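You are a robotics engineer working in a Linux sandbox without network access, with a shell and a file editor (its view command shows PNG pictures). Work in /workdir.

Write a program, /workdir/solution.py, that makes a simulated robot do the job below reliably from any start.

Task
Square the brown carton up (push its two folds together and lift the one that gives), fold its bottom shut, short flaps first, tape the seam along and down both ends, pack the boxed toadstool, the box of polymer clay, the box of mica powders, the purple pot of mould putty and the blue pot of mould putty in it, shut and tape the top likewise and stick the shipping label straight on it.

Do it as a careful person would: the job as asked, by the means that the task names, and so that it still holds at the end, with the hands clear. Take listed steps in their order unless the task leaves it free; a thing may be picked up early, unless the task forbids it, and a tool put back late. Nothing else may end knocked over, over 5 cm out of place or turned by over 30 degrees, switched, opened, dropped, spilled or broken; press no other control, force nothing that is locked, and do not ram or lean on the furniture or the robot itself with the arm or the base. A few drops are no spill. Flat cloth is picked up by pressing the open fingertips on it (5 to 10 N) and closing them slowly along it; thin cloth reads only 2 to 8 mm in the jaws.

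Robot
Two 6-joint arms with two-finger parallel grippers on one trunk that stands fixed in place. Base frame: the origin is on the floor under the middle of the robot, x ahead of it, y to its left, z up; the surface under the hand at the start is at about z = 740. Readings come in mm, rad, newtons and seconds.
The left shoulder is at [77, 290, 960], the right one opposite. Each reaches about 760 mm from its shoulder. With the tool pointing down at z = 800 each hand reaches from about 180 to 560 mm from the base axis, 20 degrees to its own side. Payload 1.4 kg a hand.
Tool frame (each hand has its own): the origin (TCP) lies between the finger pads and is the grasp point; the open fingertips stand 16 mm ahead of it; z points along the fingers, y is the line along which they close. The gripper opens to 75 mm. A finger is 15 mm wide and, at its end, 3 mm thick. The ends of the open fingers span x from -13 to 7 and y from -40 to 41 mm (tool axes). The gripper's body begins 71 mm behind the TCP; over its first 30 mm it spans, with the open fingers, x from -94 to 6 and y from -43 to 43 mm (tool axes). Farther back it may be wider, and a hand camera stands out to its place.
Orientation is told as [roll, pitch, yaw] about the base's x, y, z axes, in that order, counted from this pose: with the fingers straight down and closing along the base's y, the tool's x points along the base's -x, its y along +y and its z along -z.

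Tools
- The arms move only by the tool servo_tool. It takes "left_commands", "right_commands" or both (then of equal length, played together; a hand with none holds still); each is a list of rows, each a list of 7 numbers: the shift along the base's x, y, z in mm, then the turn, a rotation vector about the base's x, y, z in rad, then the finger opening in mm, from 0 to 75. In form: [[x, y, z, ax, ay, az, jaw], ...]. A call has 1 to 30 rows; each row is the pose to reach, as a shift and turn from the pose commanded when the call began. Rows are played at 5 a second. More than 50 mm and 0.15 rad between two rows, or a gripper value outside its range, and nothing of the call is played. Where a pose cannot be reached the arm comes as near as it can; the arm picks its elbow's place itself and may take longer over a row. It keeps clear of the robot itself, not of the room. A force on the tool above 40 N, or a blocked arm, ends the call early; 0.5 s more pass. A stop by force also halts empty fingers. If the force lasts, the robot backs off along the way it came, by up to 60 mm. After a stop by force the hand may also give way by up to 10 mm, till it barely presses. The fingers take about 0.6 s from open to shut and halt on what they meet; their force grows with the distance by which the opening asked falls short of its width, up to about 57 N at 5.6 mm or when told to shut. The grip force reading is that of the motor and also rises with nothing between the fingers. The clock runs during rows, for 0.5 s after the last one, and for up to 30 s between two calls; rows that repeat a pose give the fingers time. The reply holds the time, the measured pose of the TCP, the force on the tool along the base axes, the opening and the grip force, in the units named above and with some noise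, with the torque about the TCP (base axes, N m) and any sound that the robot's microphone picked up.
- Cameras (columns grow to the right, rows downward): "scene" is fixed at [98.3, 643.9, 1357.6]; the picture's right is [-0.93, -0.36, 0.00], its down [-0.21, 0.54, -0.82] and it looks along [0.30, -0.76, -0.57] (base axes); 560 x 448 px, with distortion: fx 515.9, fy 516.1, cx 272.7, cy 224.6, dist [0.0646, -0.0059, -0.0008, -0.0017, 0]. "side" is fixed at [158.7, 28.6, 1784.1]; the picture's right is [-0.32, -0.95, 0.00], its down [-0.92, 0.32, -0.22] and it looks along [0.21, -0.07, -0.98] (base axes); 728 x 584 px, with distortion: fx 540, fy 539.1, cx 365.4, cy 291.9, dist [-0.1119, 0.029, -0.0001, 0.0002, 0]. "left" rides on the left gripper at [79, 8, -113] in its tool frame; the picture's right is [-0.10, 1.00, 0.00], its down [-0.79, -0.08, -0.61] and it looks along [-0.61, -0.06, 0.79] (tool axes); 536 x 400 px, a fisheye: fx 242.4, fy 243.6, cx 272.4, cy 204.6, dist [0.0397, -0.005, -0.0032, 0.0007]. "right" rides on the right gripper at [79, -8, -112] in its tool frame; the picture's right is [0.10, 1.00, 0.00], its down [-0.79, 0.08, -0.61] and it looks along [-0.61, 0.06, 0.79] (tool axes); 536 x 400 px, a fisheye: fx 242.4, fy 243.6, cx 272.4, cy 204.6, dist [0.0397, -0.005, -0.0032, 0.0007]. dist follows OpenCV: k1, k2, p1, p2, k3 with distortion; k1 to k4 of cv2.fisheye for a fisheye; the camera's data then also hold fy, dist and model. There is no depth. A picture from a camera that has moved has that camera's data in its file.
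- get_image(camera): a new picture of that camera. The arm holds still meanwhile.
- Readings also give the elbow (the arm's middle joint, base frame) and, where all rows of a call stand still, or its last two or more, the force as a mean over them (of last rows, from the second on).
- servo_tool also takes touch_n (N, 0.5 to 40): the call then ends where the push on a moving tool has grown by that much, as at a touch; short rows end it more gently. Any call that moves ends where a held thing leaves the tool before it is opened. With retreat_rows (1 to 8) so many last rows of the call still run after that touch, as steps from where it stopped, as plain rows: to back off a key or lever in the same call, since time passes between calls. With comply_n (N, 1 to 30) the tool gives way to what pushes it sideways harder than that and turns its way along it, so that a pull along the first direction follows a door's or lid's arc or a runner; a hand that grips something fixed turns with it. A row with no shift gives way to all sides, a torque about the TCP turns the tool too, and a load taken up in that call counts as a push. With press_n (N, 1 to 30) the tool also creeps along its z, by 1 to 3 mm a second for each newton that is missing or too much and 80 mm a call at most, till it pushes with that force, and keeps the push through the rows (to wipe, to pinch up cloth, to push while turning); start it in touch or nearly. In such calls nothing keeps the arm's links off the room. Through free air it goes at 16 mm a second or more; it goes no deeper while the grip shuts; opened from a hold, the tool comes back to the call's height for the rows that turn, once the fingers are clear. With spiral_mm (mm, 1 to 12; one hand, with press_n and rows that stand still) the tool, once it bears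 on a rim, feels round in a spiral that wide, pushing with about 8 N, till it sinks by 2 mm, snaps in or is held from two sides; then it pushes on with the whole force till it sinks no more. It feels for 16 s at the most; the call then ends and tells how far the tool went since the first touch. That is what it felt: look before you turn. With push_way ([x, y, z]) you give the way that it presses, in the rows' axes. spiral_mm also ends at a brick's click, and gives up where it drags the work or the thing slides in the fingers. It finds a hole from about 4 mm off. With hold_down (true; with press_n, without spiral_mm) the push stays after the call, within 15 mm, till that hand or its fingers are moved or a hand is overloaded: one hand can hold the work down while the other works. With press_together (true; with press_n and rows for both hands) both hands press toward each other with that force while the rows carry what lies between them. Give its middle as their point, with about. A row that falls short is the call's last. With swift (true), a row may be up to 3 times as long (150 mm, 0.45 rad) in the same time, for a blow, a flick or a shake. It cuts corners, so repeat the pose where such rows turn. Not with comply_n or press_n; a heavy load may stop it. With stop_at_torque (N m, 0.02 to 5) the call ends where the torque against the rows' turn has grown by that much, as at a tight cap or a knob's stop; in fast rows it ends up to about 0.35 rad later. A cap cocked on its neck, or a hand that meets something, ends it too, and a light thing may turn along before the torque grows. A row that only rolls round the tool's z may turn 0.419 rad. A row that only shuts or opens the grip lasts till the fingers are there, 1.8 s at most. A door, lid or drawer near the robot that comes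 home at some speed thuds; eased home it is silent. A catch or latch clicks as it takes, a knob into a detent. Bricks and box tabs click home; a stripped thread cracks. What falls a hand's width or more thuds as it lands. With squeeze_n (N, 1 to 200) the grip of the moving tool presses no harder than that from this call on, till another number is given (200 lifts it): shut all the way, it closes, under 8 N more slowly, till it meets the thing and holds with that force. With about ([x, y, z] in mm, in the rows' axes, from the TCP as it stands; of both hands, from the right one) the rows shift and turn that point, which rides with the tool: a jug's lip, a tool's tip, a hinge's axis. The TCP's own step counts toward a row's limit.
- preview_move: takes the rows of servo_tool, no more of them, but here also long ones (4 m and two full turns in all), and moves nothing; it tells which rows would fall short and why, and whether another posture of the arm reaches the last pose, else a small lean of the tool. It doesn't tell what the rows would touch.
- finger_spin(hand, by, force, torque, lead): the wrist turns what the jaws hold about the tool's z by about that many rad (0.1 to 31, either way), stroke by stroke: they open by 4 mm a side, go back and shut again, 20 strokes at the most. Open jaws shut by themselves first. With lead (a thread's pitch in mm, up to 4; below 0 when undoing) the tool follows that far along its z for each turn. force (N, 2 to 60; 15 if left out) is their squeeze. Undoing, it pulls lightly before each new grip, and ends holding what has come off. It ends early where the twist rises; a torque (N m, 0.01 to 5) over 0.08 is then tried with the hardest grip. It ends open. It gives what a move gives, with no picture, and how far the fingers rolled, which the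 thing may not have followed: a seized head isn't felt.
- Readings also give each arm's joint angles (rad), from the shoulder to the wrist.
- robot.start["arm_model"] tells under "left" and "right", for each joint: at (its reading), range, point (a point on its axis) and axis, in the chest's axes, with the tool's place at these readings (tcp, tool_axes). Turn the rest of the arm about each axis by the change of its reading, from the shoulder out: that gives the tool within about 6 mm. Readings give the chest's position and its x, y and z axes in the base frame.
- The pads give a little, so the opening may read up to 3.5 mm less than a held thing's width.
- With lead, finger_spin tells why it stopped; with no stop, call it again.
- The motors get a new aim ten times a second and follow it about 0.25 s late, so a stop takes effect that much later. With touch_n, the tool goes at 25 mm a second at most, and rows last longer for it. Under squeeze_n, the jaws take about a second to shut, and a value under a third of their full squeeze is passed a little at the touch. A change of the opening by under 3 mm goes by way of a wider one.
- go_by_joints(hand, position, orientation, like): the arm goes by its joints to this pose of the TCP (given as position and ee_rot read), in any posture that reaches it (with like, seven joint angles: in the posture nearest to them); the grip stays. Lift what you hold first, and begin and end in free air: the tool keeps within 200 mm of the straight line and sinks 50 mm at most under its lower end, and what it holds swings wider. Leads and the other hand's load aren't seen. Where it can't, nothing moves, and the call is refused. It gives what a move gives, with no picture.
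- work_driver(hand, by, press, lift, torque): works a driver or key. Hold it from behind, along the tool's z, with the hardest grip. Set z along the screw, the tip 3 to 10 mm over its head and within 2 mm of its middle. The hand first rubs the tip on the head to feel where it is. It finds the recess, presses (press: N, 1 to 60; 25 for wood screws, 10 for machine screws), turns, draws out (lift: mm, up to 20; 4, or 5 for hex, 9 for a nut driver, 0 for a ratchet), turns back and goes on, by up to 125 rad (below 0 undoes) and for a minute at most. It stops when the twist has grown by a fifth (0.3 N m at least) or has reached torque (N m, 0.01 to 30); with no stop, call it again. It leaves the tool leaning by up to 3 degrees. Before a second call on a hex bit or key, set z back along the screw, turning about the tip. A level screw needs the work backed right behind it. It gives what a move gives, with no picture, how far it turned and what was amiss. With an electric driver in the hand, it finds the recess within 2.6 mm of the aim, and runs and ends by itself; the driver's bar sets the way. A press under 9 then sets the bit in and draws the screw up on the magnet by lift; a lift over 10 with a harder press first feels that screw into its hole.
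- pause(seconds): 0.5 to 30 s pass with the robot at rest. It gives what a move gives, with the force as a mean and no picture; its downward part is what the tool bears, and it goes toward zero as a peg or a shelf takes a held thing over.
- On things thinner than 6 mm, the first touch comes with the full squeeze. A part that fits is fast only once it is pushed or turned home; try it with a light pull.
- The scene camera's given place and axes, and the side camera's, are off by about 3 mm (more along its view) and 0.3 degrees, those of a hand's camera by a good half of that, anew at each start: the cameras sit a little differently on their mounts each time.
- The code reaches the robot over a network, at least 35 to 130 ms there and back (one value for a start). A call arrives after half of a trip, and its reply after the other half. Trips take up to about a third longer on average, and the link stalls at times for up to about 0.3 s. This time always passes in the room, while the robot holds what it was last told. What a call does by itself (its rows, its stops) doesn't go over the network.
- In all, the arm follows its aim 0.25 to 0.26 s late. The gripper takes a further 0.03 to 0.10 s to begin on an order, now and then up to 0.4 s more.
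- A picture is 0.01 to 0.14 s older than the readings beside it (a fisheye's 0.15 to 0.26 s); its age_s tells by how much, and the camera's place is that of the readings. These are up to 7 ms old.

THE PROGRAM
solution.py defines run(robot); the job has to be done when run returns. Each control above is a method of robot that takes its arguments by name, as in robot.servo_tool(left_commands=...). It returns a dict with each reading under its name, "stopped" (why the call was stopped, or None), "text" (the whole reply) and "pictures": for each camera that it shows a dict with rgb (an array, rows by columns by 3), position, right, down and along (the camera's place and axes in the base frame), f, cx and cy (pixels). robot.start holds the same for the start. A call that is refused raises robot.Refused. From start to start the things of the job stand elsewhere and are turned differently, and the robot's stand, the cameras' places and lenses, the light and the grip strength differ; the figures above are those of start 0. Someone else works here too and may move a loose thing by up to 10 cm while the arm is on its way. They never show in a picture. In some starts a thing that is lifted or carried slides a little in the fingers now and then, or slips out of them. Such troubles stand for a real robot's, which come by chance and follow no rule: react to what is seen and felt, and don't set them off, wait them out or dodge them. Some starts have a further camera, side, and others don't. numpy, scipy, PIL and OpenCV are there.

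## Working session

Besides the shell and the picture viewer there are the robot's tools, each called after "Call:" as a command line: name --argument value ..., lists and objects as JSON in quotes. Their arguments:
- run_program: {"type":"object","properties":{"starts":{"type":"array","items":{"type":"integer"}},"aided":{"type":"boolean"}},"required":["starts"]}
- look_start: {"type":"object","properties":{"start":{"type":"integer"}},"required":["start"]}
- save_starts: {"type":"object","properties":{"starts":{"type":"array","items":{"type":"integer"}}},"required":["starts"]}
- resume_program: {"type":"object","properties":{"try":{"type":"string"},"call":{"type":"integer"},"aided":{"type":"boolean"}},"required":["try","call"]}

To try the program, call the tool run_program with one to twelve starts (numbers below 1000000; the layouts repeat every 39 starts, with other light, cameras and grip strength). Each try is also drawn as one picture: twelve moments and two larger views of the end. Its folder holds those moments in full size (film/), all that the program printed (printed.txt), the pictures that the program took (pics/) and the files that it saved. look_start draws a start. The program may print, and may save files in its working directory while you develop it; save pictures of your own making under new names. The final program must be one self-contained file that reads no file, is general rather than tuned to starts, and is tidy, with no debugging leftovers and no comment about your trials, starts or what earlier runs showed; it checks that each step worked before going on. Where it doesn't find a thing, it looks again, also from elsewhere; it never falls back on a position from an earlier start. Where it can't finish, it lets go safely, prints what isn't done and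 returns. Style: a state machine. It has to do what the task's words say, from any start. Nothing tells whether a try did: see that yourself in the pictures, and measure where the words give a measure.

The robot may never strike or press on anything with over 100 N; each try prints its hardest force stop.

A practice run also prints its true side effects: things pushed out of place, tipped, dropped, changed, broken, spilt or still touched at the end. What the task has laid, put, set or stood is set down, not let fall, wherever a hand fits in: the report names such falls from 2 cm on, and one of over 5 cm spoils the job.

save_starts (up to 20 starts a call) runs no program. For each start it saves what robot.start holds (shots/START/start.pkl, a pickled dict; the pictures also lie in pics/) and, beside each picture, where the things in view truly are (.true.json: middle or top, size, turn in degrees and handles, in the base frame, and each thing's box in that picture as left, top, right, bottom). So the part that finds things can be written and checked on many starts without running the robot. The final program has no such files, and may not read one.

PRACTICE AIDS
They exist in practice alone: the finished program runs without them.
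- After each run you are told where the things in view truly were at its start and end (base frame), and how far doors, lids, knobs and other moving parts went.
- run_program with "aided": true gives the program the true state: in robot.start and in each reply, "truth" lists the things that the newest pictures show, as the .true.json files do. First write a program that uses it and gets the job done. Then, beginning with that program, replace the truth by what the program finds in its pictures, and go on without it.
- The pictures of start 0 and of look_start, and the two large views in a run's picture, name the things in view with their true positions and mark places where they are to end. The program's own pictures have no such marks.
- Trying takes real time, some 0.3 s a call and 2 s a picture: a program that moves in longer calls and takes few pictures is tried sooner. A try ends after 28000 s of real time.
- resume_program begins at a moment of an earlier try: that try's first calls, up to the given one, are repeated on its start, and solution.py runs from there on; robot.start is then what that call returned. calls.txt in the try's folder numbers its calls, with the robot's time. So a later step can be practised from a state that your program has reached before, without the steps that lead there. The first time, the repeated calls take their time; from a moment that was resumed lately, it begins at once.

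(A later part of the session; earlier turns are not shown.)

Call:
run_program --starts '[0,3,6,8,15,17,2,4,5,7,10,12]' --aided true

```text
start 0: the program ran to its end; ended at 1476 s after 919 calls; force stops 0; side effects: none; picture: runs/085_start0/film.png
truly, at the start (base frame, mm): brown carton middle [304.0, -113.0, 742.0], turned -85.0 degrees; boxed toadstool middle [444.0, 34.0, 761.0], turned -29.0 degrees; brown carton inside top [260.0, -116.0, 818.0], turned -85.0 degrees; box of polymer clay middle [561.0, 48.0, 757.0], turned -9.0 degrees; box of mica powders middle [473.0, 170.0, 756.0], turned 106.0 degrees; pot of mould putty middle [385.0, 164.0, 761.0], turned 79.0 degrees; pot of mould putty middle [298.0, 50.0, 761.0], turned 152.0 degrees; shipping label middle [606.0, -346.0, 815.0], turned -109.0 degrees; brown carton back wall middle [316.0, -262.0, 751.0], turned to 178.0 degrees (shut 90.0, open 0.0); brown carton back top flap middle [405.0, -255.0, 751.0], turned to 0.0 degrees (shut 90.0, open 0.0); brown carton front top flap middle [393.0, -106.0, 742.0], turned to 0.0 degrees (shut 90.0, open 0.0); brown carton left wall middle [302.0, -83.0, 748.0], turned to 2.0 degrees (shut 90.0, open 0.0); brown carton back bottom flap middle [228.0, -269.0, 751.0], turned to 0.0 degrees (shut 90.0, open 0.0); brown carton left top flap middle [386.0, -76.0, 748.0], turned to 0.0 degrees (shut 90.0, open 0.0); brown carton front bottom flap middle [216.0, -120.0, 742.0], turned to 0.0 degrees (shut 90.0, open 0.0); brown carton left bottom flap middle [217.0, -90.0, 748.0], turned to 0.0 degrees (shut 90.0, open 0.0)
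truly, at the end (base frame, mm): brown carton middle [431.0, -116.0, 792.0], turned -58.0 degrees; shipping label middle [394.0, -139.0, 845.0], turned -150.0 degrees; brown carton right top flap middle [403.0, -217.0, 839.0], turned to 89.9 degrees (shut 90.0, open 0.0); brown carton back top flap middle [336.0, -181.0, 843.0], turned to 90.0 degrees (shut 90.0, open 0.0); brown carton right wall middle [424.0, -249.0, 792.0], turned to 88.4 degrees (shut 90.0, open 0.0); brown carton left top flap middle [331.0, -100.0, 839.0], turned to 89.9 degrees (shut 90.0, open 0.0); brown carton front top flap middle [399.0, -137.0, 843.0], turned to 90.2 degrees (shut 90.0, open 0.0); brown carton back wall middle [303.0, -201.0, 792.0], turned to 91.6 degrees (shut 90.0, open 0.0); brown carton left wall middle [310.0, -68.0, 792.0], turned to 88.4 degrees (shut 90.0, open 0.0); red tape gun middle [366.0, -513.0, 769.0], turned 10.0 degrees; label feeder middle [631.0, -354.0, 777.0], turned -109.0 degrees; leaflet middle [739.0, -6.0, 873.0], turned -91.0 degrees
truly, parts that move: brown carton back wall turns from 90 (shut) to 0 (open) degrees: 178 at the start, 45 to 178 on the way, 91.6 at the end; brown carton back top flap turns from 90 (shut) to 0 (open) degrees: 0 at the start, -8.2 to 90.3 on the way, 90 at the end; brown carton front top flap turns from 90 (shut) to 0 (open) degrees: 0 at the start, -7.9 to 90.3 on the way, 90.2 at the end; brown carton left wall turns from 90 (shut) to 0 (open) degrees: 2 at the start, 2 to 135 on the way, 88.4 at the end; brown carton back bottom flap turns from 90 (shut) to 0 (open) degrees: 0 at the start, -20.7 to 90.3 on the way, 90 at the end; brown carton left top flap turns from 90 (shut) to 0 (open) degrees: 0 at the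 start, -14.7 to 130 on the way, 89.9 at the end; brown carton front bottom flap turns from 90 (shut) to 0 (open) degrees: 0 at the start, -1.8 to 90.3 on the way, 90 at the end; brown carton left bottom flap turns from 90 (shut) to 0 (open) degrees: 0 at the start, 0 to 143.8 on the way, 89.7 at the end

start 3: the program ran to its end; ended at 1452 s after 889 calls; force stops 0; side effects: none; picture: runs/085_start3/film.png
truly, at the start (base frame, mm): brown carton middle [454.0, -55.0, 742.0], turned -109.0 degrees; boxed toadstool middle [372.0, 129.0, 761.0], turned -9.0 degrees; brown carton inside top [411.0, -40.0, 818.0], turned -109.0 degrees; box of polymer clay middle [295.0, 237.0, 757.0], turned 101.0 degrees; box of mica powders middle [521.0, 131.0, 756.0], turned 147.0 degrees; pot of mould putty middle [392.0, 237.0, 761.0], turned 87.0 degrees; pot of mould putty middle [539.0, 247.0, 761.0], turned -63.0 degrees; shipping label middle [684.0, -383.0, 815.0], turned -68.0 degrees; brown carton back bottom flap middle [321.0, -167.0, 751.0], turned to 0.0 degrees (shut 90.0, open 0.0); brown carton front bottom flap middle [370.0, -26.0, 742.0], turned to 0.0 degrees (shut 90.0, open 0.0); brown carton back wall middle [405.0, -196.0, 751.0], turned to 178.0 degrees (shut 90.0, open 0.0); brown carton left bottom flap middle [383.0, 1.0, 748.0], turned to 0.0 degrees (shut 90.0, open 0.0); brown carton left wall middle [463.0, -26.0, 748.0], turned to 2.0 degrees (shut 90.0, open 0.0); brown carton back top flap middle [489.0, -225.0, 751.0], turned to 0.0 degrees (shut 90.0, open 0.0); brown carton front top flap middle [538.0, -84.0, 742.0], turned to 0.0 degrees (shut 90.0, open 0.0); brown carton left top flap middle [544.0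, -54.0, 748.0], turned to 0.0 degrees (shut 90.0, open 0.0)
truly, at the end (base frame, mm): brown carton middle [495.0, -48.0, 792.0], turned -50.0 degrees; shipping label middle [465.0, -80.0, 845.0], turned 40.0 degrees; brown carton right top flap middle [481.0, -152.0, 839.0], turned to 89.9 degrees (shut 90.0, open 0.0); brown carton back top flap middle [409.0, -125.0, 843.0], turned to 89.9 degrees (shut 90.0, open 0.0); brown carton left top flap middle [394.0, -46.0, 839.0], turned to 89.9 degrees (shut 90.0, open 0.0); brown carton front top flap middle [466.0, -73.0, 843.0], turned to 90.2 degrees (shut 90.0, open 0.0); brown carton right wall middle [506.0, -181.0, 792.0], turned to 88.4 degrees (shut 90.0, open 0.0); brown carton back wall middle [380.0, -150.0, 792.0], turned to 91.6 degrees (shut 90.0, open 0.0); brown carton left wall middle [369.0, -17.0, 792.0], turned to 88.4 degrees (shut 90.0, open 0.0); red tape gun middle [364.0, -416.0, 769.0], turned 4.0 degrees; leaflet middle [704.0, 61.0, 873.0], turned -90.0 degrees; label feeder middle [708.0, -373.0, 777.0], turned -68.0 degrees
truly, parts that move: brown carton back bottom flap turns from 90 (shut) to 0 (open) degrees: 0 at the start, -18.3 to 90.3 on the way, 90 at the end; brown carton front bottom flap turns from 90 (shut) to 0 (open) degrees: 0 at the start, -2.2 to 90.3 on the way, 90 at the end; brown carton back wall turns from 90 (shut) to 0 (open) degrees: 178 at the start, 45 to 178 on the way, 91.6 at the end; brown carton left bottom flap turns from 90 (shut) to 0 (open) degrees: 0 at the start, 0 to 145.5 on the way, 89.7 at the end; brown carton left wall turns from 90 (shut) to 0 (open) degrees: 2 at the start, 2 to 135 on the way, 88.4 at the end; brown carton back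 top flap turns from 90 (shut) to 0 (open) degrees: 0 at the start, -8.1 to 90.3 on the way, 89.9 at the end; brown carton front top flap turns from 90 (shut) to 0 (open) degrees: 0 at the start, -7.2 to 90.3 on the way, 90.2 at the end; brown carton left top flap turns from 90 (shut) to 0 (open) degrees: 0 at the start, -17.9 to 130 on the way, 89.9 at the end

start 6: the program ran to its end; ended at 1141 s after 687 calls; force stops 0; side effects: none; picture: runs/085_start6/film.png
truly, at the start (base frame, mm): brown carton middle [353.0, -194.0, 742.0], turned -80.0 degrees; boxed toadstool middle [392.0, 20.0, 761.0], turned 4.0 degrees; brown carton inside top [309.0, -202.0, 818.0], turned -80.0 degrees; box of polymer clay middle [399.0, 141.0, 757.0], turned 68.0 degrees; box of mica powders middle [488.0, -4.0, 756.0], turned 62.0 degrees; pot of mould putty middle [269.0, 30.0, 761.0], turned -147.0 degrees; pot of mould putty middle [270.0, 128.0, 761.0], turned 116.0 degrees; shipping label middle [707.0, -439.0, 815.0], turned -128.0 degrees; brown carton left wall middle [347.0, -165.0, 748.0], turned to 2.0 degrees (shut 90.0, open 0.0); brown carton left bottom flap middle [264.0, -180.0, 748.0], turned to 0.0 degrees (shut 90.0, open 0.0); brown carton front bottom flap middle [265.0, -210.0, 742.0], turned to 0.0 degrees (shut 90.0, open 0.0); brown carton left top flap middle [431.0, -150.0, 748.0], turned to 0.0 degrees (shut 90.0, open 0.0); brown carton front top flap middle [440.0, -179.0, 742.0], turned to 0.0 degrees (shut 90.0, open 0.0); brown carton back wall middle [379.0, -342.0, 751.0], turned to 178.0 degrees (shut 90.0, open 0.0); brown carton back bottom flap middle [292.0, -358.0, 751.0], turned to 0.0 degrees (shut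 90.0, open 0.0); brown carton right wall middle [385.0, -372.0, 744.0], turned to 2.0 degrees (shut 90.0, open 0.0)
truly, at the end (base frame, mm): brown carton middle [427.0, -157.0, 792.0], turned -61.0 degrees; boxed toadstool middle [353.0, -270.0, 783.0], turned 120.0 degrees; brown carton inside top [360.0, -194.0, 748.0], turned -61.0 degrees; box of polymer clay middle [423.0, -235.0, 764.0], turned 119.0 degrees; box of mica powders middle [493.0, -5.0, 756.0], turned 67.0 degrees; pot of mould putty middle [269.0, 30.0, 761.0], turned -147.0 degrees; pot of mould putty middle [270.0, 128.0, 761.0], turned 116.0 degrees; shipping label middle [707.0, -439.0, 815.0], turned -128.0 degrees; brown carton back top flap middle [294.0, -236.0, 881.0], turned to -1.4 degrees (shut 90.0, open 0.0); brown carton right top flap middle [417.0, -296.0, 877.0], turned to -11.5 degrees (shut 90.0, open 0.0); brown carton left top flap middle [304.0, -96.0, 876.0], turned to -12.7 degrees (shut 90.0, open 0.0); brown carton front top flap middle [434.0, -153.0, 880.0], turned to -12.9 degrees (shut 90.0, open 0.0); brown carton back wall middle [295.0, -236.0, 792.0], turned to 91.9 degrees (shut 90.0, open 0.0); brown carton right wall middle [413.0, -290.0, 792.0], turned to 88.1 degrees (shut 90.0, open 0.0); brown carton left wall middle [309.0, -103.0, 792.0], turned to 88.1 degrees (shut 90.0, open 0.0); brown carton right bottom flap middle [393.0, -257.0, 746.0], turned to 89.8 degrees (shut 90.0, open 0.0)
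truly, parts that move: brown carton left wall turns from 90 (shut) to 0 (open) degrees: 2 at the start, 2 to 135 on the way, 88.1 at the end; brown carton left bottom flap turns from 90 (shut) to 0 (open) degrees: 0 at the start, 0 to 156.5 on the way, 89.8 at the end; brown carton front bottom flap turns from 90 (shut) to 0 (open) degrees: 0 at the start, -4.3 to 90.3 on the way, 90.1 at the end; brown carton left top flap turns from 90 (shut) to 0 (open) degrees: 0 at the start, -12.8 to 1.1 on the way, -12.7 at the end; brown carton front top flap turns from 90 (shut) to 0 (open) degrees: 0 at the start, -12.9 to 1.9 on the way, -12.9 at the end; brown carton back wall turns from 90 (shut) to 0 (open) degrees: 178 at the start, 45 to 178 on the way, 91.9 at the end; brown carton back bottom flap turns from 90 (shut) to 0 (open) degrees: 0 at the start, -21.7 to 90.3 on the way, 90 at the end; brown carton right wall turns from 90 (shut) to 0 (open) degrees: 2 at the start, 2 to 135 on the way, 88.1 at the end

start 8: the program ran to its end; ended at 1491 s after 862 calls; force stops 0; side effects: none; picture: runs/085_start8/film.png
truly, at the start (base frame, mm): brown carton middle [401.0, -42.0, 742.0], turned -70.0 degrees; boxed toadstool middle [540.0, 221.0, 761.0], turned -120.0 degrees; brown carton inside top [359.0, -57.0, 818.0], turned -70.0 degrees; box of polymer clay middle [344.0, 150.0, 757.0], turned 118.0 degrees; box of mica powders middle [575.0, 76.0, 756.0], turned -100.0 degrees; pot of mould putty middle [436.0, 182.0, 761.0], turned 30.0 degrees; pot of mould putty middle [299.0, 251.0, 761.0], turned -52.0 degrees; shipping label middle [705.0, -348.0, 815.0], turned -92.0 degrees; brown carton left bottom flap middle [311.0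, -43.0, 748.0], turned to 0.0 degrees (shut 90.0, open 0.0); brown carton front bottom flap middle [318.0, -72.0, 742.0], turned to 0.0 degrees (shut 90.0, open 0.0); brown carton left wall middle [391.0, -13.0, 748.0], turned to 2.0 degrees (shut 90.0, open 0.0); brown carton back bottom flap middle [369.0, -213.0, 751.0], turned to 0.0 degrees (shut 90.0, open 0.0); brown carton back wall middle [453.0, -182.0, 751.0], turned to 178.0 degrees (shut 90.0, open 0.0); brown carton right wall middle [463.0, -211.0, 744.0], turned to 2.0 degrees (shut 90.0, open 0.0); brown carton left top flap middle [470.0, 16.0, 748.0], turned to 0.0 degrees (shut 90.0, open 0.0); brown carton front top flap middle [484.0, -11.0, 742.0], turned to 0.0 degrees (shut 90.0, open 0.0)
truly, at the end (base frame, mm): brown carton middle [485.0, -45.0, 792.0], turned -48.0 degrees; shipping label middle [452.0, -77.0, 845.0], turned -137.0 degrees; brown carton right top flap middle [475.0, -150.0, 839.0], turned to 89.9 degrees (shut 90.0, open 0.0); brown carton right wall middle [501.0, -177.0, 792.0], turned to 88.1 degrees (shut 90.0, open 0.0); brown carton back top flap middle [402.0, -126.0, 843.0], turned to 90.0 degrees (shut 90.0, open 0.0); brown carton front top flap middle [457.0, -70.0, 843.0], turned to 90.2 degrees (shut 90.0, open 0.0); brown carton left top flap middle [384.0, -46.0, 839.0], turned to 89.9 degrees (shut 90.0, open 0.0); brown carton back wall middle [374.0, -151.0, 792.0], turned to 91.9 degrees (shut 90.0, open 0.0); red tape gun middle [488.0, -405.0, 769.0], turned 8.0 degrees; brown carton left wall middle [358.0, -19.0, 792.0], turned to 88.1 degrees (shut 90.0, open 0.0); label feeder middle [731.0, -349.0, 777.0], turned -92.0 degrees; leaflet middle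 [773.0, 14.0, 873.0], turned -86.0 degrees
truly, parts that move: brown carton left bottom flap turns from 90 (shut) to 0 (open) degrees: 0 at the start, 0 to 155.8 on the way, 89.7 at the end; brown carton front bottom flap turns from 90 (shut) to 0 (open) degrees: 0 at the start, -3.4 to 90.3 on the way, 90 at the end; brown carton left wall turns from 90 (shut) to 0 (open) degrees: 2 at the start, 2 to 135 on the way, 88.1 at the end; brown carton back bottom flap turns from 90 (shut) to 0 (open) degrees: 0 at the start, -22.1 to 90.3 on the way, 90 at the end; brown carton back wall turns from 90 (shut) to 0 (open) degrees: 178 at the start, 45 to 178 on the way, 91.9 at the end; brown carton right wall turns from 90 (shut) to 0 (open) degrees: 2 at the start, 2 to 135 on the way, 88.1 at the end; brown carton left top flap turns from 90 (shut) to 0 (open) degrees: 0 at the start, -16.2 to 130 on the way, 89.9 at the end; brown carton front top flap turns from 90 (shut) to 0 (open) degrees: 0 at the start, -8.2 to 90.3 on the way, 90.2 at the end

start 15: the program ran to its end; ended at 755 s after 515 calls; force stops 0; side effects: pk carton back bottom is still touched; pk carton front bottom is still touched; picture: runs/085_start15/film.png
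truly, at the start (base frame, mm): brown carton middle [475.0, -181.0, 742.0], turned -71.0 degrees; boxed toadstool middle [504.0, -7.0, 761.0], turned 82.0 degrees; brown carton inside top [432.0, -196.0, 818.0], turned -71.0 degrees; box of polymer clay middle [463.0, 128.0, 757.0], turned -101.0 degrees; box of mica powders middle [607.0, 71.0, 756.0], turned 46.0 degrees; pot of mould putty middle [398.0, -1.0, 761.0], turned 172.0 degrees; pot of mould putty middle [384.0, 81.0, 761.0], turned 177.0 degrees; shipping label middle [703.0, -505.0, 815.0], turned -114.0 degrees; brown carton left bottom flap middle [385.0, -180.0, 748.0], turned to 0.0 degrees (shut 90.0, open 0.0); brown carton front bottom flap middle [390.0, -210.0, 742.0], turned to 0.0 degrees (shut 90.0, open 0.0); brown carton left wall middle [465.0, -153.0, 748.0], turned to 2.0 degrees (shut 90.0, open 0.0); brown carton back bottom flap middle [439.0, -352.0, 751.0], turned to 0.0 degrees (shut 90.0, open 0.0); brown carton back wall middle [523.0, -323.0, 751.0], turned to 178.0 degrees (shut 90.0, open 0.0); brown carton left top flap middle [545.0, -126.0, 748.0], turned to 0.0 degrees (shut 90.0, open 0.0); brown carton front top flap middle [559.0, -153.0, 742.0], turned to 0.0 degrees (shut 90.0, open 0.0); brown carton back top flap middle [607.0, -295.0, 751.0], turned to 0.0 degrees (shut 90.0, open 0.0)
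truly, at the end (base frame, mm): brown carton middle [410.0, -277.0, 866.0], turned -50.0 degrees; boxed toadstool middle [501.0, 1.0, 761.0], turned 84.0 degrees; brown carton inside top [469.0, -228.0, 911.0], turned -50.0 degrees; box of polymer clay middle [463.0, 128.0, 757.0], turned -101.0 degrees; box of mica powders middle [607.0, 71.0, 756.0], turned 46.0 degrees; pot of mould putty middle [398.0, 0.0, 761.0], turned 172.0 degrees; pot of mould putty middle [384.0, 81.0, 761.0], turned 177.0 degrees; shipping label middle [703.0, -505.0, 815.0], turned -114.0 degrees; brown carton back bottom flap middle [502.0, -204.0, 929.0], turned to 71.7 degrees (shut 90.0, open 0.0); brown carton front bottom flap middle [438.0, -254.0, 929.0], turned to 72.2 degrees (shut 90.0, open 0.0); brown carton left bottom flap middle [426.0, -176.0, 914.0], turned to 88.8 degrees (shut 90.0, open 0.0); brown carton right bottom flap middle [514.0, -282.0, 914.0], turned to 88.7 degrees (shut 90.0, open 0.0); brown carton back wall middle [530.0, -181.0, 866.0], turned to 90.8 degrees (shut 90.0, open 0.0); brown carton left wall middle [402.0, -147.0, 866.0], turned to 89.2 degrees (shut 90.0, open 0.0); brown carton right wall middle [538.0, -311.0, 866.0], turned to 89.2 degrees (shut 90.0, open 0.0); brown carton left top flap middle [402.0, -147.0, 782.0], turned to 0.0 degrees (shut 90.0, open 0.0)
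truly, parts that move: brown carton left bottom flap turns from 90 (shut) to 0 (open) degrees: 0 at the start, 0 to 145.8 on the way, 88.8 at the end; brown carton front bottom flap turns from 90 (shut) to 0 (open) degrees: 0 at the start, -2.4 to 90.3 on the way, 72.2 at the end; brown carton left wall turns from 90 (shut) to 0 (open) degrees: 2 at the start, 2 to 135 on the way, 89.2 at the end; brown carton back bottom flap turns from 90 (shut) to 0 (open) degrees: 0 at the start, -21.2 to 90.3 on the way, 71.7 at the end; brown carton back wall turns from 90 (shut) to 0 (open) degrees: 178 at the start, 45 to 178 on the way, 90.8 at the end; brown carton left top flap turns from 90 (shut) to 0 (open) degrees: 0 at the start, 0 to 0 on the way, 0 at the end; brown carton front top flap turns from 90 (shut) to 0 (open) degrees: 0 at the start, -0.3 to 1.3 on the way, 1.2 at the end; brown carton back top flap turns from 90 (shut) to 0 (open) degrees: 0 at the start, 0 to 1.1 on the way, 0.3 at the end

start 17: the program ran to its end; ended at 1450 s after 844 calls; force stops 0; side effects: pk carton back bottom is still touched; pk gun is still touched; picture: runs/085_start17/film.png
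truly, at the start (base frame, mm): brown carton middle [384.0, -173.0, 742.0], turned -87.0 degrees; boxed toadstool middle [444.0, -9.0, 761.0], turned 9.0 degrees; brown carton inside top [340.0, -176.0, 818.0], turned -87.0 degrees; box of polymer clay middle [433.0, 74.0, 757.0], turned 176.0 degrees; box of mica powders middle [519.0, 118.0, 756.0], turned -94.0 degrees; pot of mould putty middle [275.0, 40.0, 761.0], turned -77.0 degrees; pot of mould putty middle [306.0, 150.0, 761.0], turned 179.0 degrees; shipping label middle [611.0, -432.0, 815.0], turned -84.0 degrees; brown carton back bottom flap middle [303.0, -328.0, 751.0], turned to 0.0 degrees (shut 90.0, open 0.0); brown carton front bottom flap middle [296.0, -178.0, 742.0], turned to 0.0 degrees (shut 90.0, open 0.0); brown carton left bottom flap middle [298.0, -148.0, 748.0], turned to 0.0 degrees (shut 90.0, open 0.0); brown carton back wall middle [392.0, -323.0, 751.0], turned to 178.0 degrees (shut 90.0, open 0.0); brown carton right bottom flap middle [309.0, -357.0, 744.0], turned to -0.0 degrees (shut 90.0, open 0.0); brown carton left wall middle [383.0, -143.0, 748.0], turned to 2.0 degrees (shut 90.0, open 0.0); brown carton right wall middle [394.0, -353.0, 744.0], turned to 2.0 degrees (shut 90.0, open 0.0); brown carton back top flap middle [481.0, -318.0, 751.0], turned to 0.0 degrees (shut 90.0, open 0.0)
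truly, at the end (base frame, mm): brown carton middle [307.0, -246.0, 866.0], turned -59.0 degrees; boxed toadstool middle [444.0, -9.0, 761.0], turned 9.0 degrees; brown carton inside top [373.0, -206.0, 911.0], turned -59.0 degrees; box of polymer clay middle [433.0, 74.0, 757.0], turned 176.0 degrees; box of mica powders middle [519.0, 118.0, 756.0], turned -94.0 degrees; pot of mould putty middle [275.0, 40.0, 761.0], turned -77.0 degrees; pot of mould putty middle [306.0, 150.0, 761.0], turned 179.0 degrees; shipping label middle [611.0, -432.0, 815.0], turned -84.0 degrees; brown carton left bottom flap middle [338.0, -149.0, 913.0], turned to 90.0 degrees (shut 90.0, open 0.0); brown carton back bottom flap middle [408.0, -190.0, 917.0], turned to 90.3 degrees (shut 90.0, open 0.0); red tape gun middle [266.0, -22.0, 1010.0], turned -62.0 degrees; brown carton back wall middle [441.0, -171.0, 866.0], turned to 91.6 degrees (shut 90.0, open 0.0); brown carton left wall middle [320.0, -116.0, 866.0], turned to 88.4 degrees (shut 90.0, open 0.0); brown carton front bottom flap middle [340.0, -226.0, 917.0], turned to 90.2 degrees (shut 90.0, open 0.0); brown carton right bottom flap middle [410.0, -267.0, 913.0], turned to 90.0 degrees (shut 90.0, open 0.0); brown carton back top flap middle [441.0, -171.0, 778.0], turned to 0.9 degrees (shut 90.0, open 0.0)
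truly, parts that move: brown carton back bottom flap turns from 90 (shut) to 0 (open) degrees: 0 at the start, -21.9 to 90.3 on the way, 90.3 at the end; brown carton front bottom flap turns from 90 (shut) to 0 (open) degrees: 0 at the start, -4.2 to 90.3 on the way, 90.2 at the end; brown carton left bottom flap turns from 90 (shut) to 0 (open) degrees: 0 at the start, 0 to 159.7 on the way, 90 at the end; brown carton back wall turns from 90 (shut) to 0 (open) degrees: 178 at the start, 45 to 178 on the way, 91.6 at the end; brown carton right bottom flap turns from 90 (shut) to 0 (open) degrees: -0 at the start, -0.2 to 129.9 on the way, 90 at the end; brown carton left wall turns from 90 (shut) to 0 (open) degrees: 2 at the start, 2 to 135 on the way, 88.4 at the end; brown carton right wall turns from 90 (shut) to 0 (open) degrees: 2 at the start, 2 to 135 on the way, 88.4 at the end; brown carton back top flap turns from 90 (shut) to 0 (open) degrees: 0 at the start, 0 to 2.2 on the way, 0.9 at the end

start 2: the program ran to its end; ended at 1589 s after 978 calls; force stops 0; side effects: none; picture: runs/085_start2/film.png
truly, at the start (base frame, mm): brown carton middle [453.0, -98.0, 742.0], turned -82.0 degrees; boxed toadstool middle [638.0, -21.0, 761.0], turned -34.0 degrees; brown carton inside top [409.0, -104.0, 818.0], turned -82.0 degrees; box of polymer clay middle [551.0, 150.0, 757.0], turned -157.0 degrees; box of mica powders middle [658.0, 172.0, 756.0], turned -167.0 degrees; pot of mould putty middle [450.0, 161.0, 761.0], turned 159.0 degrees; pot of mould putty middle [406.0, 258.0, 761.0], turned -162.0 degrees; shipping label middle [788.0, -309.0, 815.0], turned -59.0 degrees; brown carton front bottom flap middle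 [365.0, -111.0, 742.0], turned to 0.0 degrees (shut 90.0, open 0.0); brown carton back bottom flap middle [386.0, -259.0, 751.0], turned to 0.0 degrees (shut 90.0, open 0.0); brown carton left bottom flap middle [364.0, -80.0, 748.0], turned to 0.0 degrees (shut 90.0, open 0.0); brown carton back wall middle [474.0, -246.0, 751.0], turned to 178.0 degrees (shut 90.0, open 0.0); brown carton left wall middle [448.0, -68.0, 748.0], turned to 2.0 degrees (shut 90.0, open 0.0); brown carton front top flap middle [541.0, -85.0, 742.0], turned to 0.0 degrees (shut 90.0, open 0.0); brown carton left top flap middle [532.0, -56.0, 748.0], turned to 0.0 degrees (shut 90.0, open 0.0); brown carton back top flap middle [562.0, -234.0, 751.0], turned to 0.0 degrees (shut 90.0, open 0.0)
truly, at the end (base frame, mm): brown carton middle [512.0, -34.0, 792.0], turned -43.0 degrees; shipping label middle [485.0, -70.0, 845.0], turned 47.0 degrees; brown carton left top flap middle [411.0, -44.0, 839.0], turned to 89.9 degrees (shut 90.0, open 0.0); brown carton right top flap middle [511.0, -139.0, 839.0], turned to 89.9 degrees (shut 90.0, open 0.0); brown carton back top flap middle [436.0, -121.0, 843.0], turned to 89.9 degrees (shut 90.0, open 0.0); brown carton front top flap middle [486.0, -62.0, 843.0], turned to 90.2 degrees (shut 90.0, open 0.0); brown carton left wall middle [383.0, -19.0, 792.0], turned to 88.2 degrees (shut 90.0, open 0.0); brown carton right wall middle [539.0, -164.0, 792.0], turned to 88.2 degrees (shut 90.0, open 0.0); brown carton back wall middle [410.0, -149.0, 792.0], turned to 91.8 degrees (shut 90.0, open 0.0); red tape gun middle [457.0, -486.0, 769.0], turned -1.0 degrees; label feeder middle [811.0, -295.0, 777.0], turned -59.0 degrees
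truly, parts that move: brown carton front bottom flap turns from 90 (shut) to 0 (open) degrees: 0 at the start, -2.8 to 90.3 on the way, 90 at the end; brown carton back bottom flap turns from 90 (shut) to 0 (open) degrees: 0 at the start, -21 to 90.3 on the way, 90 at the end; brown carton left bottom flap turns from 90 (shut) to 0 (open) degrees: 0 at the start, 0 to 153.4 on the way, 89.7 at the end; brown carton back wall turns from 90 (shut) to 0 (open) degrees: 178 at the start, 45 to 178 on the way, 91.8 at the end; brown carton left wall turns from 90 (shut) to 0 (open) degrees: 2 at the start, 2 to 135 on the way, 88.2 at the end; brown carton front top flap turns from 90 (shut) to 0 (open) degrees: 0 at the start, -8.7 to 90.3 on the way, 90.2 at the end; brown carton left top flap turns from 90 (shut) to 0 (open) degrees: 0 at the start, -13 to 130 on the way, 89.9 at the end; brown carton back top flap turns from 90 (shut) to 0 (open) degrees: 0 at the start, -10.2 to 90.3 on the way, 89.9 at the end

start 4: the program ran to its end; ended at 1245 s after 786 calls; force stops 0; side effects: none; picture: runs/085_start4/film.png
truly, at the start (base frame, mm): brown carton middle [399.0, -61.0, 742.0], turned -98.0 degrees; boxed toadstool middle [529.0, 244.0, 761.0], turned -168.0 degrees; brown carton inside top [355.0, -55.0, 818.0], turned -98.0 degrees; box of polymer clay middle [382.0, 249.0, 757.0], turned 69.0 degrees; box of mica powders middle [463.0, 114.0, 756.0], turned 71.0 degrees; pot of mould putty middle [333.0, 157.0, 761.0], turned 127.0 degrees; pot of mould putty middle [278.0, 260.0, 761.0], turned 25.0 degrees; shipping label middle [615.0, -261.0, 815.0], turned -69.0 degrees; red tape gun middle [374.0, -439.0, 769.0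], turned 13.0 degrees; brown carton right bottom flap middle [290.0, -228.0, 744.0], turned to -0.0 degrees (shut 90.0, open 0.0); brown carton right wall middle [374.0, -240.0, 744.0], turned to 2.0 degrees (shut 90.0, open 0.0); brown carton left bottom flap middle [319.0, -20.0, 748.0], turned to 0.0 degrees (shut 90.0, open 0.0); brown carton back bottom flap middle [291.0, -198.0, 751.0], turned to 0.0 degrees (shut 90.0, open 0.0); brown carton back wall middle [379.0, -210.0, 751.0], turned to 178.0 degrees (shut 90.0, open 0.0); brown carton front bottom flap middle [311.0, -49.0, 742.0], turned to 0.0 degrees (shut 90.0, open 0.0); brown carton left wall middle [403.0, -31.0, 748.0], turned to 2.0 degrees (shut 90.0, open 0.0)
truly, at the end (base frame, mm): brown carton inside top [454.0, -75.0, 819.0], turned -86.0 degrees; box of mica powders middle [258.0, 39.0, 756.0], turned 60.0 degrees; pot of mould putty middle [333.0, 157.0, 761.0], turned 127.0 degrees; pot of mould putty middle [278.0, 260.0, 761.0], turned 25.0 degrees; shipping label middle [615.0, -261.0, 815.0], turned -69.0 degrees; brown carton left top flap middle [575.0, 46.0, 823.0], turned to -11.4 degrees (shut 90.0, open 0.0); brown carton back wall middle [496.0, -77.0, 897.0], turned to 91.9 degrees (shut 90.0, open 0.0); brown carton back top flap middle [585.0, -71.0, 903.0], turned to -5.9 degrees (shut 90.0, open 0.0); brown carton left wall middle [491.0, 32.0, 820.0], turned to 88.1 degrees (shut 90.0, open 0.0); brown carton right wall middle [506.0, -181.0, 820.0], turned to 88.1 degrees (shut 90.0, open 0.0); leaflet middle [730.0, 81.0, 873.0], turned -91.0 degrees; brown carton back bottom flap middle [447.0, -80.0, 857.0], turned to 89.9 degrees (shut 90.0, open 0.0); brown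 carton right top flap middle [590.0, -181.0, 822.0], turned to -8.6 degrees (shut 90.0, open 0.0); brown carton right bottom flap middle [456.0, -146.0, 820.0], turned to 89.7 degrees (shut 90.0, open 0.0); brown carton left bottom flap middle [447.0, -9.0, 818.0], turned to 89.7 degrees (shut 90.0, open 0.0); label feeder middle [639.0, -252.0, 777.0], turned -69.0 degrees
truly, parts that move: brown carton right bottom flap turns from 90 (shut) to 0 (open) degrees: -0 at the start, -2.5 to 138.4 on the way, 89.7 at the end; brown carton right wall turns from 90 (shut) to 0 (open) degrees: 2 at the start, 2 to 135 on the way, 88.1 at the end; brown carton left bottom flap turns from 90 (shut) to 0 (open) degrees: 0 at the start, 0 to 144.3 on the way, 89.7 at the end; brown carton back bottom flap turns from 90 (shut) to 0 (open) degrees: 0 at the start, -20.2 to 90.3 on the way, 89.9 at the end; brown carton back wall turns from 90 (shut) to 0 (open) degrees: 178 at the start, 45 to 178 on the way, 91.9 at the end; brown carton front bottom flap turns from 90 (shut) to 0 (open) degrees: 0 at the start, -2.4 to 90.3 on the way, 90 at the end; brown carton left wall turns from 90 (shut) to 0 (open) degrees: 2 at the start, 2 to 135 on the way, 88.1 at the end; brown carton back top flap turns from 90 (shut) to 0 (open) degrees: 0 at the start, -6 to 1.5 on the way, -5.9 at the end

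start 5: the program did not end by itself; ended at 469 s after 291 calls; force stops 0; side effects: pk gun is still touched; picture: runs/085_start5/film.png
truly, at the start (base frame, mm): brown carton middle [444.0, -36.0, 742.0], turned -78.0 degrees; boxed toadstool middle [385.0, 163.0, 761.0], turned 111.0 degrees; brown carton inside top [400.0, -45.0, 818.0], turned -78.0 degrees; box of polymer clay middle [360.0, 264.0, 757.0], turned 131.0 degrees; box of mica powders middle [536.0, 164.0, 756.0], turned -78.0 degrees; pot of mould putty middle [513.0, 282.0, 761.0], turned 98.0 degrees; pot of mould putty middle [272.0, 195.0, 761.0], turned 169.0 degrees; shipping label middle [664.0, -318.0, 815.0], turned -96.0 degrees; brown carton front bottom flap middle [357.0, -54.0, 742.0], turned to 0.0 degrees (shut 90.0, open 0.0); brown carton left bottom flap middle [355.0, -24.0, 748.0], turned to 0.0 degrees (shut 90.0, open 0.0); brown carton back bottom flap middle [387.0, -201.0, 751.0], turned to 0.0 degrees (shut 90.0, open 0.0); brown carton left wall middle [438.0, -7.0, 748.0], turned to 2.0 degrees (shut 90.0, open 0.0); brown carton back wall middle [474.0, -183.0, 751.0], turned to 178.0 degrees (shut 90.0, open 0.0); brown carton right wall middle [480.0, -213.0, 744.0], turned to 2.0 degrees (shut 90.0, open 0.0); brown carton left top flap middle [521.0, 10.0, 748.0], turned to 0.0 degrees (shut 90.0, open 0.0); brown carton front top flap middle [531.0, -18.0, 742.0], turned to 0.0 degrees (shut 90.0, open 0.0)
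truly, at the end (base frame, mm): brown carton middle [374.0, -159.0, 866.0], turned -45.0 degrees; boxed toadstool middle [385.0, 163.0, 761.0], turned 111.0 degrees; brown carton inside top [428.0, -105.0, 911.0], turned -45.0 degrees; box of polymer clay middle [360.0, 264.0, 757.0], turned 131.0 degrees; box of mica powders middle [536.0, 164.0, 756.0], turned -78.0 degrees; pot of mould putty middle [513.0, 282.0, 761.0], turned 98.0 degrees; pot of mould putty middle [272.0, 195.0, 761.0], turned 169.0 degrees; shipping label middle [664.0, -318.0, 815.0], turned -96.0 degrees; brown carton left bottom flap middle [380.0, -59.0, 913.0], turned to 90.0 degrees (shut 90.0, open 0.0); brown carton back bottom flap middle [458.0, -80.0, 917.0], turned to 90.3 degrees (shut 90.0, open 0.0); brown carton front bottom flap middle [401.0, -132.0, 917.0], turned to 90.3 degrees (shut 90.0, open 0.0); red tape gun middle [499.0, -176.0, 1076.0], turned -42.0 degrees; brown carton left wall middle [354.0, -31.0, 866.0], turned to 88.2 degrees (shut 90.0, open 0.0); brown carton right bottom flap middle [479.0, -154.0, 913.0], turned to 90.0 degrees (shut 90.0, open 0.0); brown carton back wall middle [485.0, -53.0, 866.0], turned to 91.8 degrees (shut 90.0, open 0.0); brown carton right wall middle [505.0, -182.0, 866.0], turned to 88.2 degrees (shut 90.0, open 0.0)
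truly, parts that move: brown carton front bottom flap turns from 90 (shut) to 0 (open) degrees: 0 at the start, -2.3 to 90.3 on the way, 90.3 at the end; brown carton left bottom flap turns from 90 (shut) to 0 (open) degrees: 0 at the start, 0 to 155.5 on the way, 90 at the end; brown carton back bottom flap turns from 90 (shut) to 0 (open) degrees: 0 at the start, -20.9 to 90.3 on the way, 90.3 at the end; brown carton left wall turns from 90 (shut) to 0 (open) degrees: 2 at the start, 2 to 135 on the way, 88.2 at the end; brown carton back wall turns from 90 (shut) to 0 (open) degrees: 178 at the start, 45 to 178 on the way, 91.8 at the end; brown carton right wall turns from 90 (shut) to 0 (open) degrees: 2 at the start, 2 to 135 on the way, 88.2 at the end; brown carton left top flap turns from 90 (shut) to 0 (open) degrees: 0 at the start, 0 to 1.4 on the way, 1.1 at the end; brown carton front top flap turns from 90 (shut) to 0 (open) degrees: 0 at the start, -0.3 to 1 on the way, 0.4 at the end

start 7: the program ran to its end; ended at 1978 s after 1202 calls; force stops 0; side effects: none; picture: runs/085_start7/film.png
truly, at the start (base frame, mm): brown carton middle [355.0, -15.0, 742.0], turned -90.0 degrees; boxed toadstool middle [523.0, 25.0, 761.0], turned 72.0 degrees; brown carton inside top [310.0, -15.0, 818.0], turned -90.0 degrees; box of polymer clay middle [367.0, 269.0, 757.0], turned 67.0 degrees; box of mica powders middle [407.0, 156.0, 756.0], turned 55.0 degrees; pot of mould putty middle [260.0, 268.0, 761.0], turned 158.0 degrees; pot of mould putty middle [458.0, 263.0, 761.0], turned 165.0 degrees; shipping label middle [525.0, -335.0, 815.0], turned -90.0 degrees; brown carton back wall middle [355.0, -165.0, 751.0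], turned to 178.0 degrees (shut 90.0, open 0.0); brown carton back bottom flap middle [266.0, -165.0, 751.0], turned to 0.0 degrees (shut 90.0, open 0.0); brown carton back top flap middle [444.0, -165.0, 751.0], turned to 0.0 degrees (shut 90.0, open 0.0); brown carton front bottom flap middle [266.0, -15.0, 742.0], turned to 0.0 degrees (shut 90.0, open 0.0); brown carton left wall middle [355.0, 15.0, 748.0], turned to 2.0 degrees (shut 90.0, open 0.0); brown carton left bottom flap middle [270.0, 15.0, 748.0], turned to 0.0 degrees (shut 90.0, open 0.0); brown carton front top flap middle [444.0, -15.0, 742.0], turned to 0.0 degrees (shut 90.0, open 0.0); brown carton left top flap middle [440.0, 15.0, 748.0], turned to 0.0 degrees (shut 90.0, open 0.0)
truly, at the end (base frame, mm): brown carton middle [469.0, -67.0, 792.0], turned -53.0 degrees; shipping label middle [434.0, -94.0, 845.0], turned -142.0 degrees; brown carton left top flap middle [368.0, -59.0, 839.0], turned to 89.9 degrees (shut 90.0, open 0.0); brown carton front top flap middle [438.0, -90.0, 843.0], turned to 90.2 degrees (shut 90.0, open 0.0); brown carton back top flap middle [379.0, -139.0, 843.0], turned to 90.1 degrees (shut 90.0, open 0.0); brown carton right top flap middle [449.0, -170.0, 839.0], turned to 89.9 degrees (shut 90.0, open 0.0); brown carton left wall middle [344.0, -29.0, 792.0], turned to 88.6 degrees (shut 90.0, open 0.0); brown carton left bottom flap middle [368.0, -59.0, 745.0], turned to 89.7 degrees (shut 90.0, open 0.0); brown carton back wall middle [348.0, -162.0, 792.0], turned to 91.4 degrees (shut 90.0, open 0.0); brown carton right wall middle [473.0, -200.0, 792.0], turned to 88.6 degrees (shut 90.0, open 0.0); leaflet middle [674.0, 70.0, 873.0], turned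 -90.0 degrees; label feeder middle [551.0, -335.0, 777.0], turned -90.0 degrees; red tape gun middle [314.0, -492.0, 769.0], turned 14.0 degrees
truly, parts that move: brown carton back wall turns from 90 (shut) to 0 (open) degrees: 178 at the start, 45 to 178 on the way, 91.4 at the end; brown carton back bottom flap turns from 90 (shut) to 0 (open) degrees: 0 at the start, -21.4 to 90.3 on the way, 90 at the end; brown carton back top flap turns from 90 (shut) to 0 (open) degrees: 0 at the start, -6.1 to 90.3 on the way, 90.1 at the end; brown carton front bottom flap turns from 90 (shut) to 0 (open) degrees: 0 at the start, -2.4 to 90.3 on the way, 90 at the end; brown carton left wall turns from 90 (shut) to 0 (open) degrees: 2 at the start, 2 to 135 on the way, 88.6 at the end; brown carton left bottom flap turns from 90 (shut) to 0 (open) degrees: 0 at the start, 0 to 145.2 on the way, 89.7 at the end; brown carton front top flap turns from 90 (shut) to 0 (open) degrees: 0 at the start, -6.8 to 90.3 on the way, 90.2 at the end; brown carton left top flap turns from 90 (shut) to 0 (open) degrees: 0 at the start, -17.8 to 130 on the way, 89.9 at the end

start 10: the program ran to its end; ended at 1484 s after 897 calls; force stops 0; side effects: none; picture: runs/085_start10/film.png
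truly, at the start (base frame, mm): boxed toadstool middle [478.0, 121.0, 761.0], turned -112.0 degrees; brown carton inside top [410.0, -65.0, 818.0], turned -90.0 degrees; box of polymer clay middle [451.0, 240.0, 757.0], turned 36.0 degrees; box of mica powders middle [631.0, 55.0, 756.0], turned 113.0 degrees; pot of mould putty middle [311.0, 111.0, 761.0], turned -69.0 degrees; pot of mould putty middle [314.0, 203.0, 761.0], turned 28.0 degrees; shipping label middle [625.0, -385.0, 815.0], turned -90.0 degrees; brown carton back bottom flap middle [366.0, -215.0, 751.0], turned to 0.0 degrees (shut 90.0, open 0.0); brown carton front bottom flap middle [366.0, -65.0, 742.0], turned to 0.0 degrees (shut 90.0, open 0.0); brown carton left bottom flap middle [370.0, -35.0, 748.0], turned to 0.0 degrees (shut 90.0, open 0.0); brown carton right bottom flap middle [370.0, -245.0, 744.0], turned to -0.0 degrees (shut 90.0, open 0.0); brown carton back wall middle [455.0, -215.0, 751.0], turned to 178.0 degrees (shut 90.0, open 0.0); brown carton left wall middle [455.0, -35.0, 748.0], turned to 2.0 degrees (shut 90.0, open 0.0); brown carton right wall middle [455.0, -245.0, 744.0], turned to 2.0 degrees (shut 90.0, open 0.0); brown carton back top flap middle [544.0, -215.0, 751.0], turned to 0.0 degrees (shut 90.0, open 0.0); brown carton front top flap middle [544.0, -65.0, 742.0], turned to 0.0 degrees (shut 90.0, open 0.0)
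truly, at the end (base frame, mm): brown carton middle [477.0, -56.0, 792.0], turned -47.0 degrees; shipping label middle [447.0, -90.0, 845.0], turned 43.0 degrees; brown carton left top flap middle [376.0, -59.0, 839.0], turned to 89.9 degrees (shut 90.0, open 0.0); brown carton front top flap middle [449.0, -82.0, 843.0], turned to 90.2 degrees (shut 90.0, open 0.0); red tape gun middle [418.0, -481.0, 769.0], turned 5.0 degrees; brown carton left wall middle [349.0, -32.0, 792.0], turned to 88.2 degrees (shut 90.0, open 0.0); brown carton back top flap middle [396.0, -138.0, 843.0], turned to 89.9 degrees (shut 90.0, open 0.0); brown carton right top flap middle [469.0, -161.0, 839.0], turned to 89.9 degrees (shut 90.0, open 0.0); brown carton right wall middle [495.0, -188.0, 792.0], turned to 88.2 degrees (shut 90.0, open 0.0); brown carton back wall middle [368.0, -164.0, 792.0], turned to 91.8 degrees (shut 90.0, open 0.0); label feeder middle [651.0, -385.0, 777.0], turned -90.0 degrees; leaflet middle [774.0, 20.0, 873.0], turned -90.0 degrees
truly, parts that move: brown carton back bottom flap turns from 90 (shut) to 0 (open) degrees: 0 at the start, -20.5 to 90.3 on the way, 90 at the end; brown carton front bottom flap turns from 90 (shut) to 0 (open) degrees: 0 at the start, -2.6 to 90.3 on the way, 90 at the end; brown carton left bottom flap turns from 90 (shut) to 0 (open) degrees: 0 at the start, 0 to 153.1 on the way, 89.7 at the end; brown carton right bottom flap turns from 90 (shut) to 0 (open) degrees: -0 at the start, -1.8 to 131.9 on the way, 89.7 at the end; brown carton back wall turns from 90 (shut) to 0 (open) degrees: 178 at the start, 45 to 178 on the way, 91.8 at the end; brown carton left wall turns from 90 (shut) to 0 (open) degrees: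 2 at the start, 2 to 135 on the way, 88.2 at the end; brown carton right wall turns from 90 (shut) to 0 (open) degrees: 2 at the start, 2 to 135 on the way, 88.2 at the end; brown carton back top flap turns from 90 (shut) to 0 (open) degrees: 0 at the start, -8 to 90.3 on the way, 89.9 at the end

start 12: the program ran to its end; ended at 1500 s after 979 calls; force stops 0; side effects: pk carton back top is still touched; pk carton front top is still touched; picture: runs/085_start12/film.png
truly, at the start (base frame, mm): brown carton middle [472.0, -22.0, 742.0], turned -77.0 degrees; boxed toadstool middle [517.0, 166.0, 761.0], turned 159.0 degrees; brown carton inside top [428.0, -32.0, 818.0], turned -77.0 degrees; box of polymer clay middle [404.0, 241.0, 757.0], turned 113.0 degrees; box of mica powders middle [603.0, 194.0, 756.0], turned 75.0 degrees; pot of mould putty middle [348.0, 100.0, 761.0], turned -169.0 degrees; pot of mould putty middle [317.0, 232.0, 761.0], turned -6.0 degrees; shipping label middle [670.0, -359.0, 815.0], turned -123.0 degrees; brown carton front bottom flap middle [385.0, -41.0, 742.0], turned to 0.0 degrees (shut 90.0, open 0.0); brown carton left bottom flap middle [382.0, -11.0, 748.0], turned to 0.0 degrees (shut 90.0, open 0.0); brown carton back bottom flap middle [418.0, -188.0, 751.0], turned to 0.0 degrees (shut 90.0, open 0.0); brown carton left wall middle [465.0, 7.0, 748.0], turned to 2.0 degrees (shut 90.0, open 0.0); brown carton back wall middle [505.0, -168.0, 751.0], turned to 178.0 degrees (shut 90.0, open 0.0); brown carton left top flap middle [548.0, 26.0, 748.0], turned to 0.0 degrees (shut 90.0, open 0.0); brown carton front top flap middle [558.0, -3.0, 742.0], turned to 0.0 degrees (shut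 90.0, open 0.0); brown carton back top flap middle [591.0, -149.0, 751.0], turned to 0.0 degrees (shut 90.0, open 0.0)
truly, at the end (base frame, mm): brown carton middle [487.0, -49.0, 792.0], turned -48.0 degrees; shipping label middle [671.0, -359.0, 815.0], turned -123.0 degrees; brown carton front top flap middle [458.0, -75.0, 843.0], turned to 90.2 degrees (shut 90.0, open 0.0); brown carton left top flap middle [386.0, -50.0, 839.0], turned to 90.0 degrees (shut 90.0, open 0.0); brown carton back top flap middle [403.0, -129.0, 843.0], turned to 90.3 degrees (shut 90.0, open 0.0); brown carton right top flap middle [476.0, -153.0, 839.0], turned to 90.0 degrees (shut 90.0, open 0.0); brown carton back wall middle [375.0, -154.0, 792.0], turned to 91.5 degrees (shut 90.0, open 0.0); brown carton left wall middle [359.0, -22.0, 792.0], turned to 88.5 degrees (shut 90.0, open 0.0); brown carton right wall middle [502.0, -181.0, 792.0], turned to 88.5 degrees (shut 90.0, open 0.0); leaflet middle [762.0, -23.0, 873.0], turned -95.0 degrees; red tape gun middle [395.0, -518.0, 769.0], turned 21.0 degrees; label feeder middle [692.0, -373.0, 777.0], turned -123.0 degrees
truly, parts that move: brown carton front bottom flap turns from 90 (shut) to 0 (open) degrees: 0 at the start, -2.6 to 90.3 on the way, 90 at the end; brown carton left bottom flap turns from 90 (shut) to 0 (open) degrees: 0 at the start, 0 to 153.4 on the way, 89.7 at the end; brown carton back bottom flap turns from 90 (shut) to 0 (open) degrees: 0 at the start, -20.7 to 90.3 on the way, 90 at the end; brown carton left wall turns from 90 (shut) to 0 (open) degrees: 2 at the start, 2 to 135 on the way, 88.5 at the end; brown carton back wall turns from 90 (shut) to 0 (open) degrees: 178 at the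 start, 45 to 178 on the way, 91.5 at the end; brown carton left top flap turns from 90 (shut) to 0 (open) degrees: 0 at the start, -13.5 to 130 on the way, 90 at the end; brown carton front top flap turns from 90 (shut) to 0 (open) degrees: 0 at the start, -16.9 to 90.3 on the way, 90.2 at the end; brown carton back top flap turns from 90 (shut) to 0 (open) degrees: 0 at the start, -8.5 to 90.3 on the way, 90.3 at the end
```

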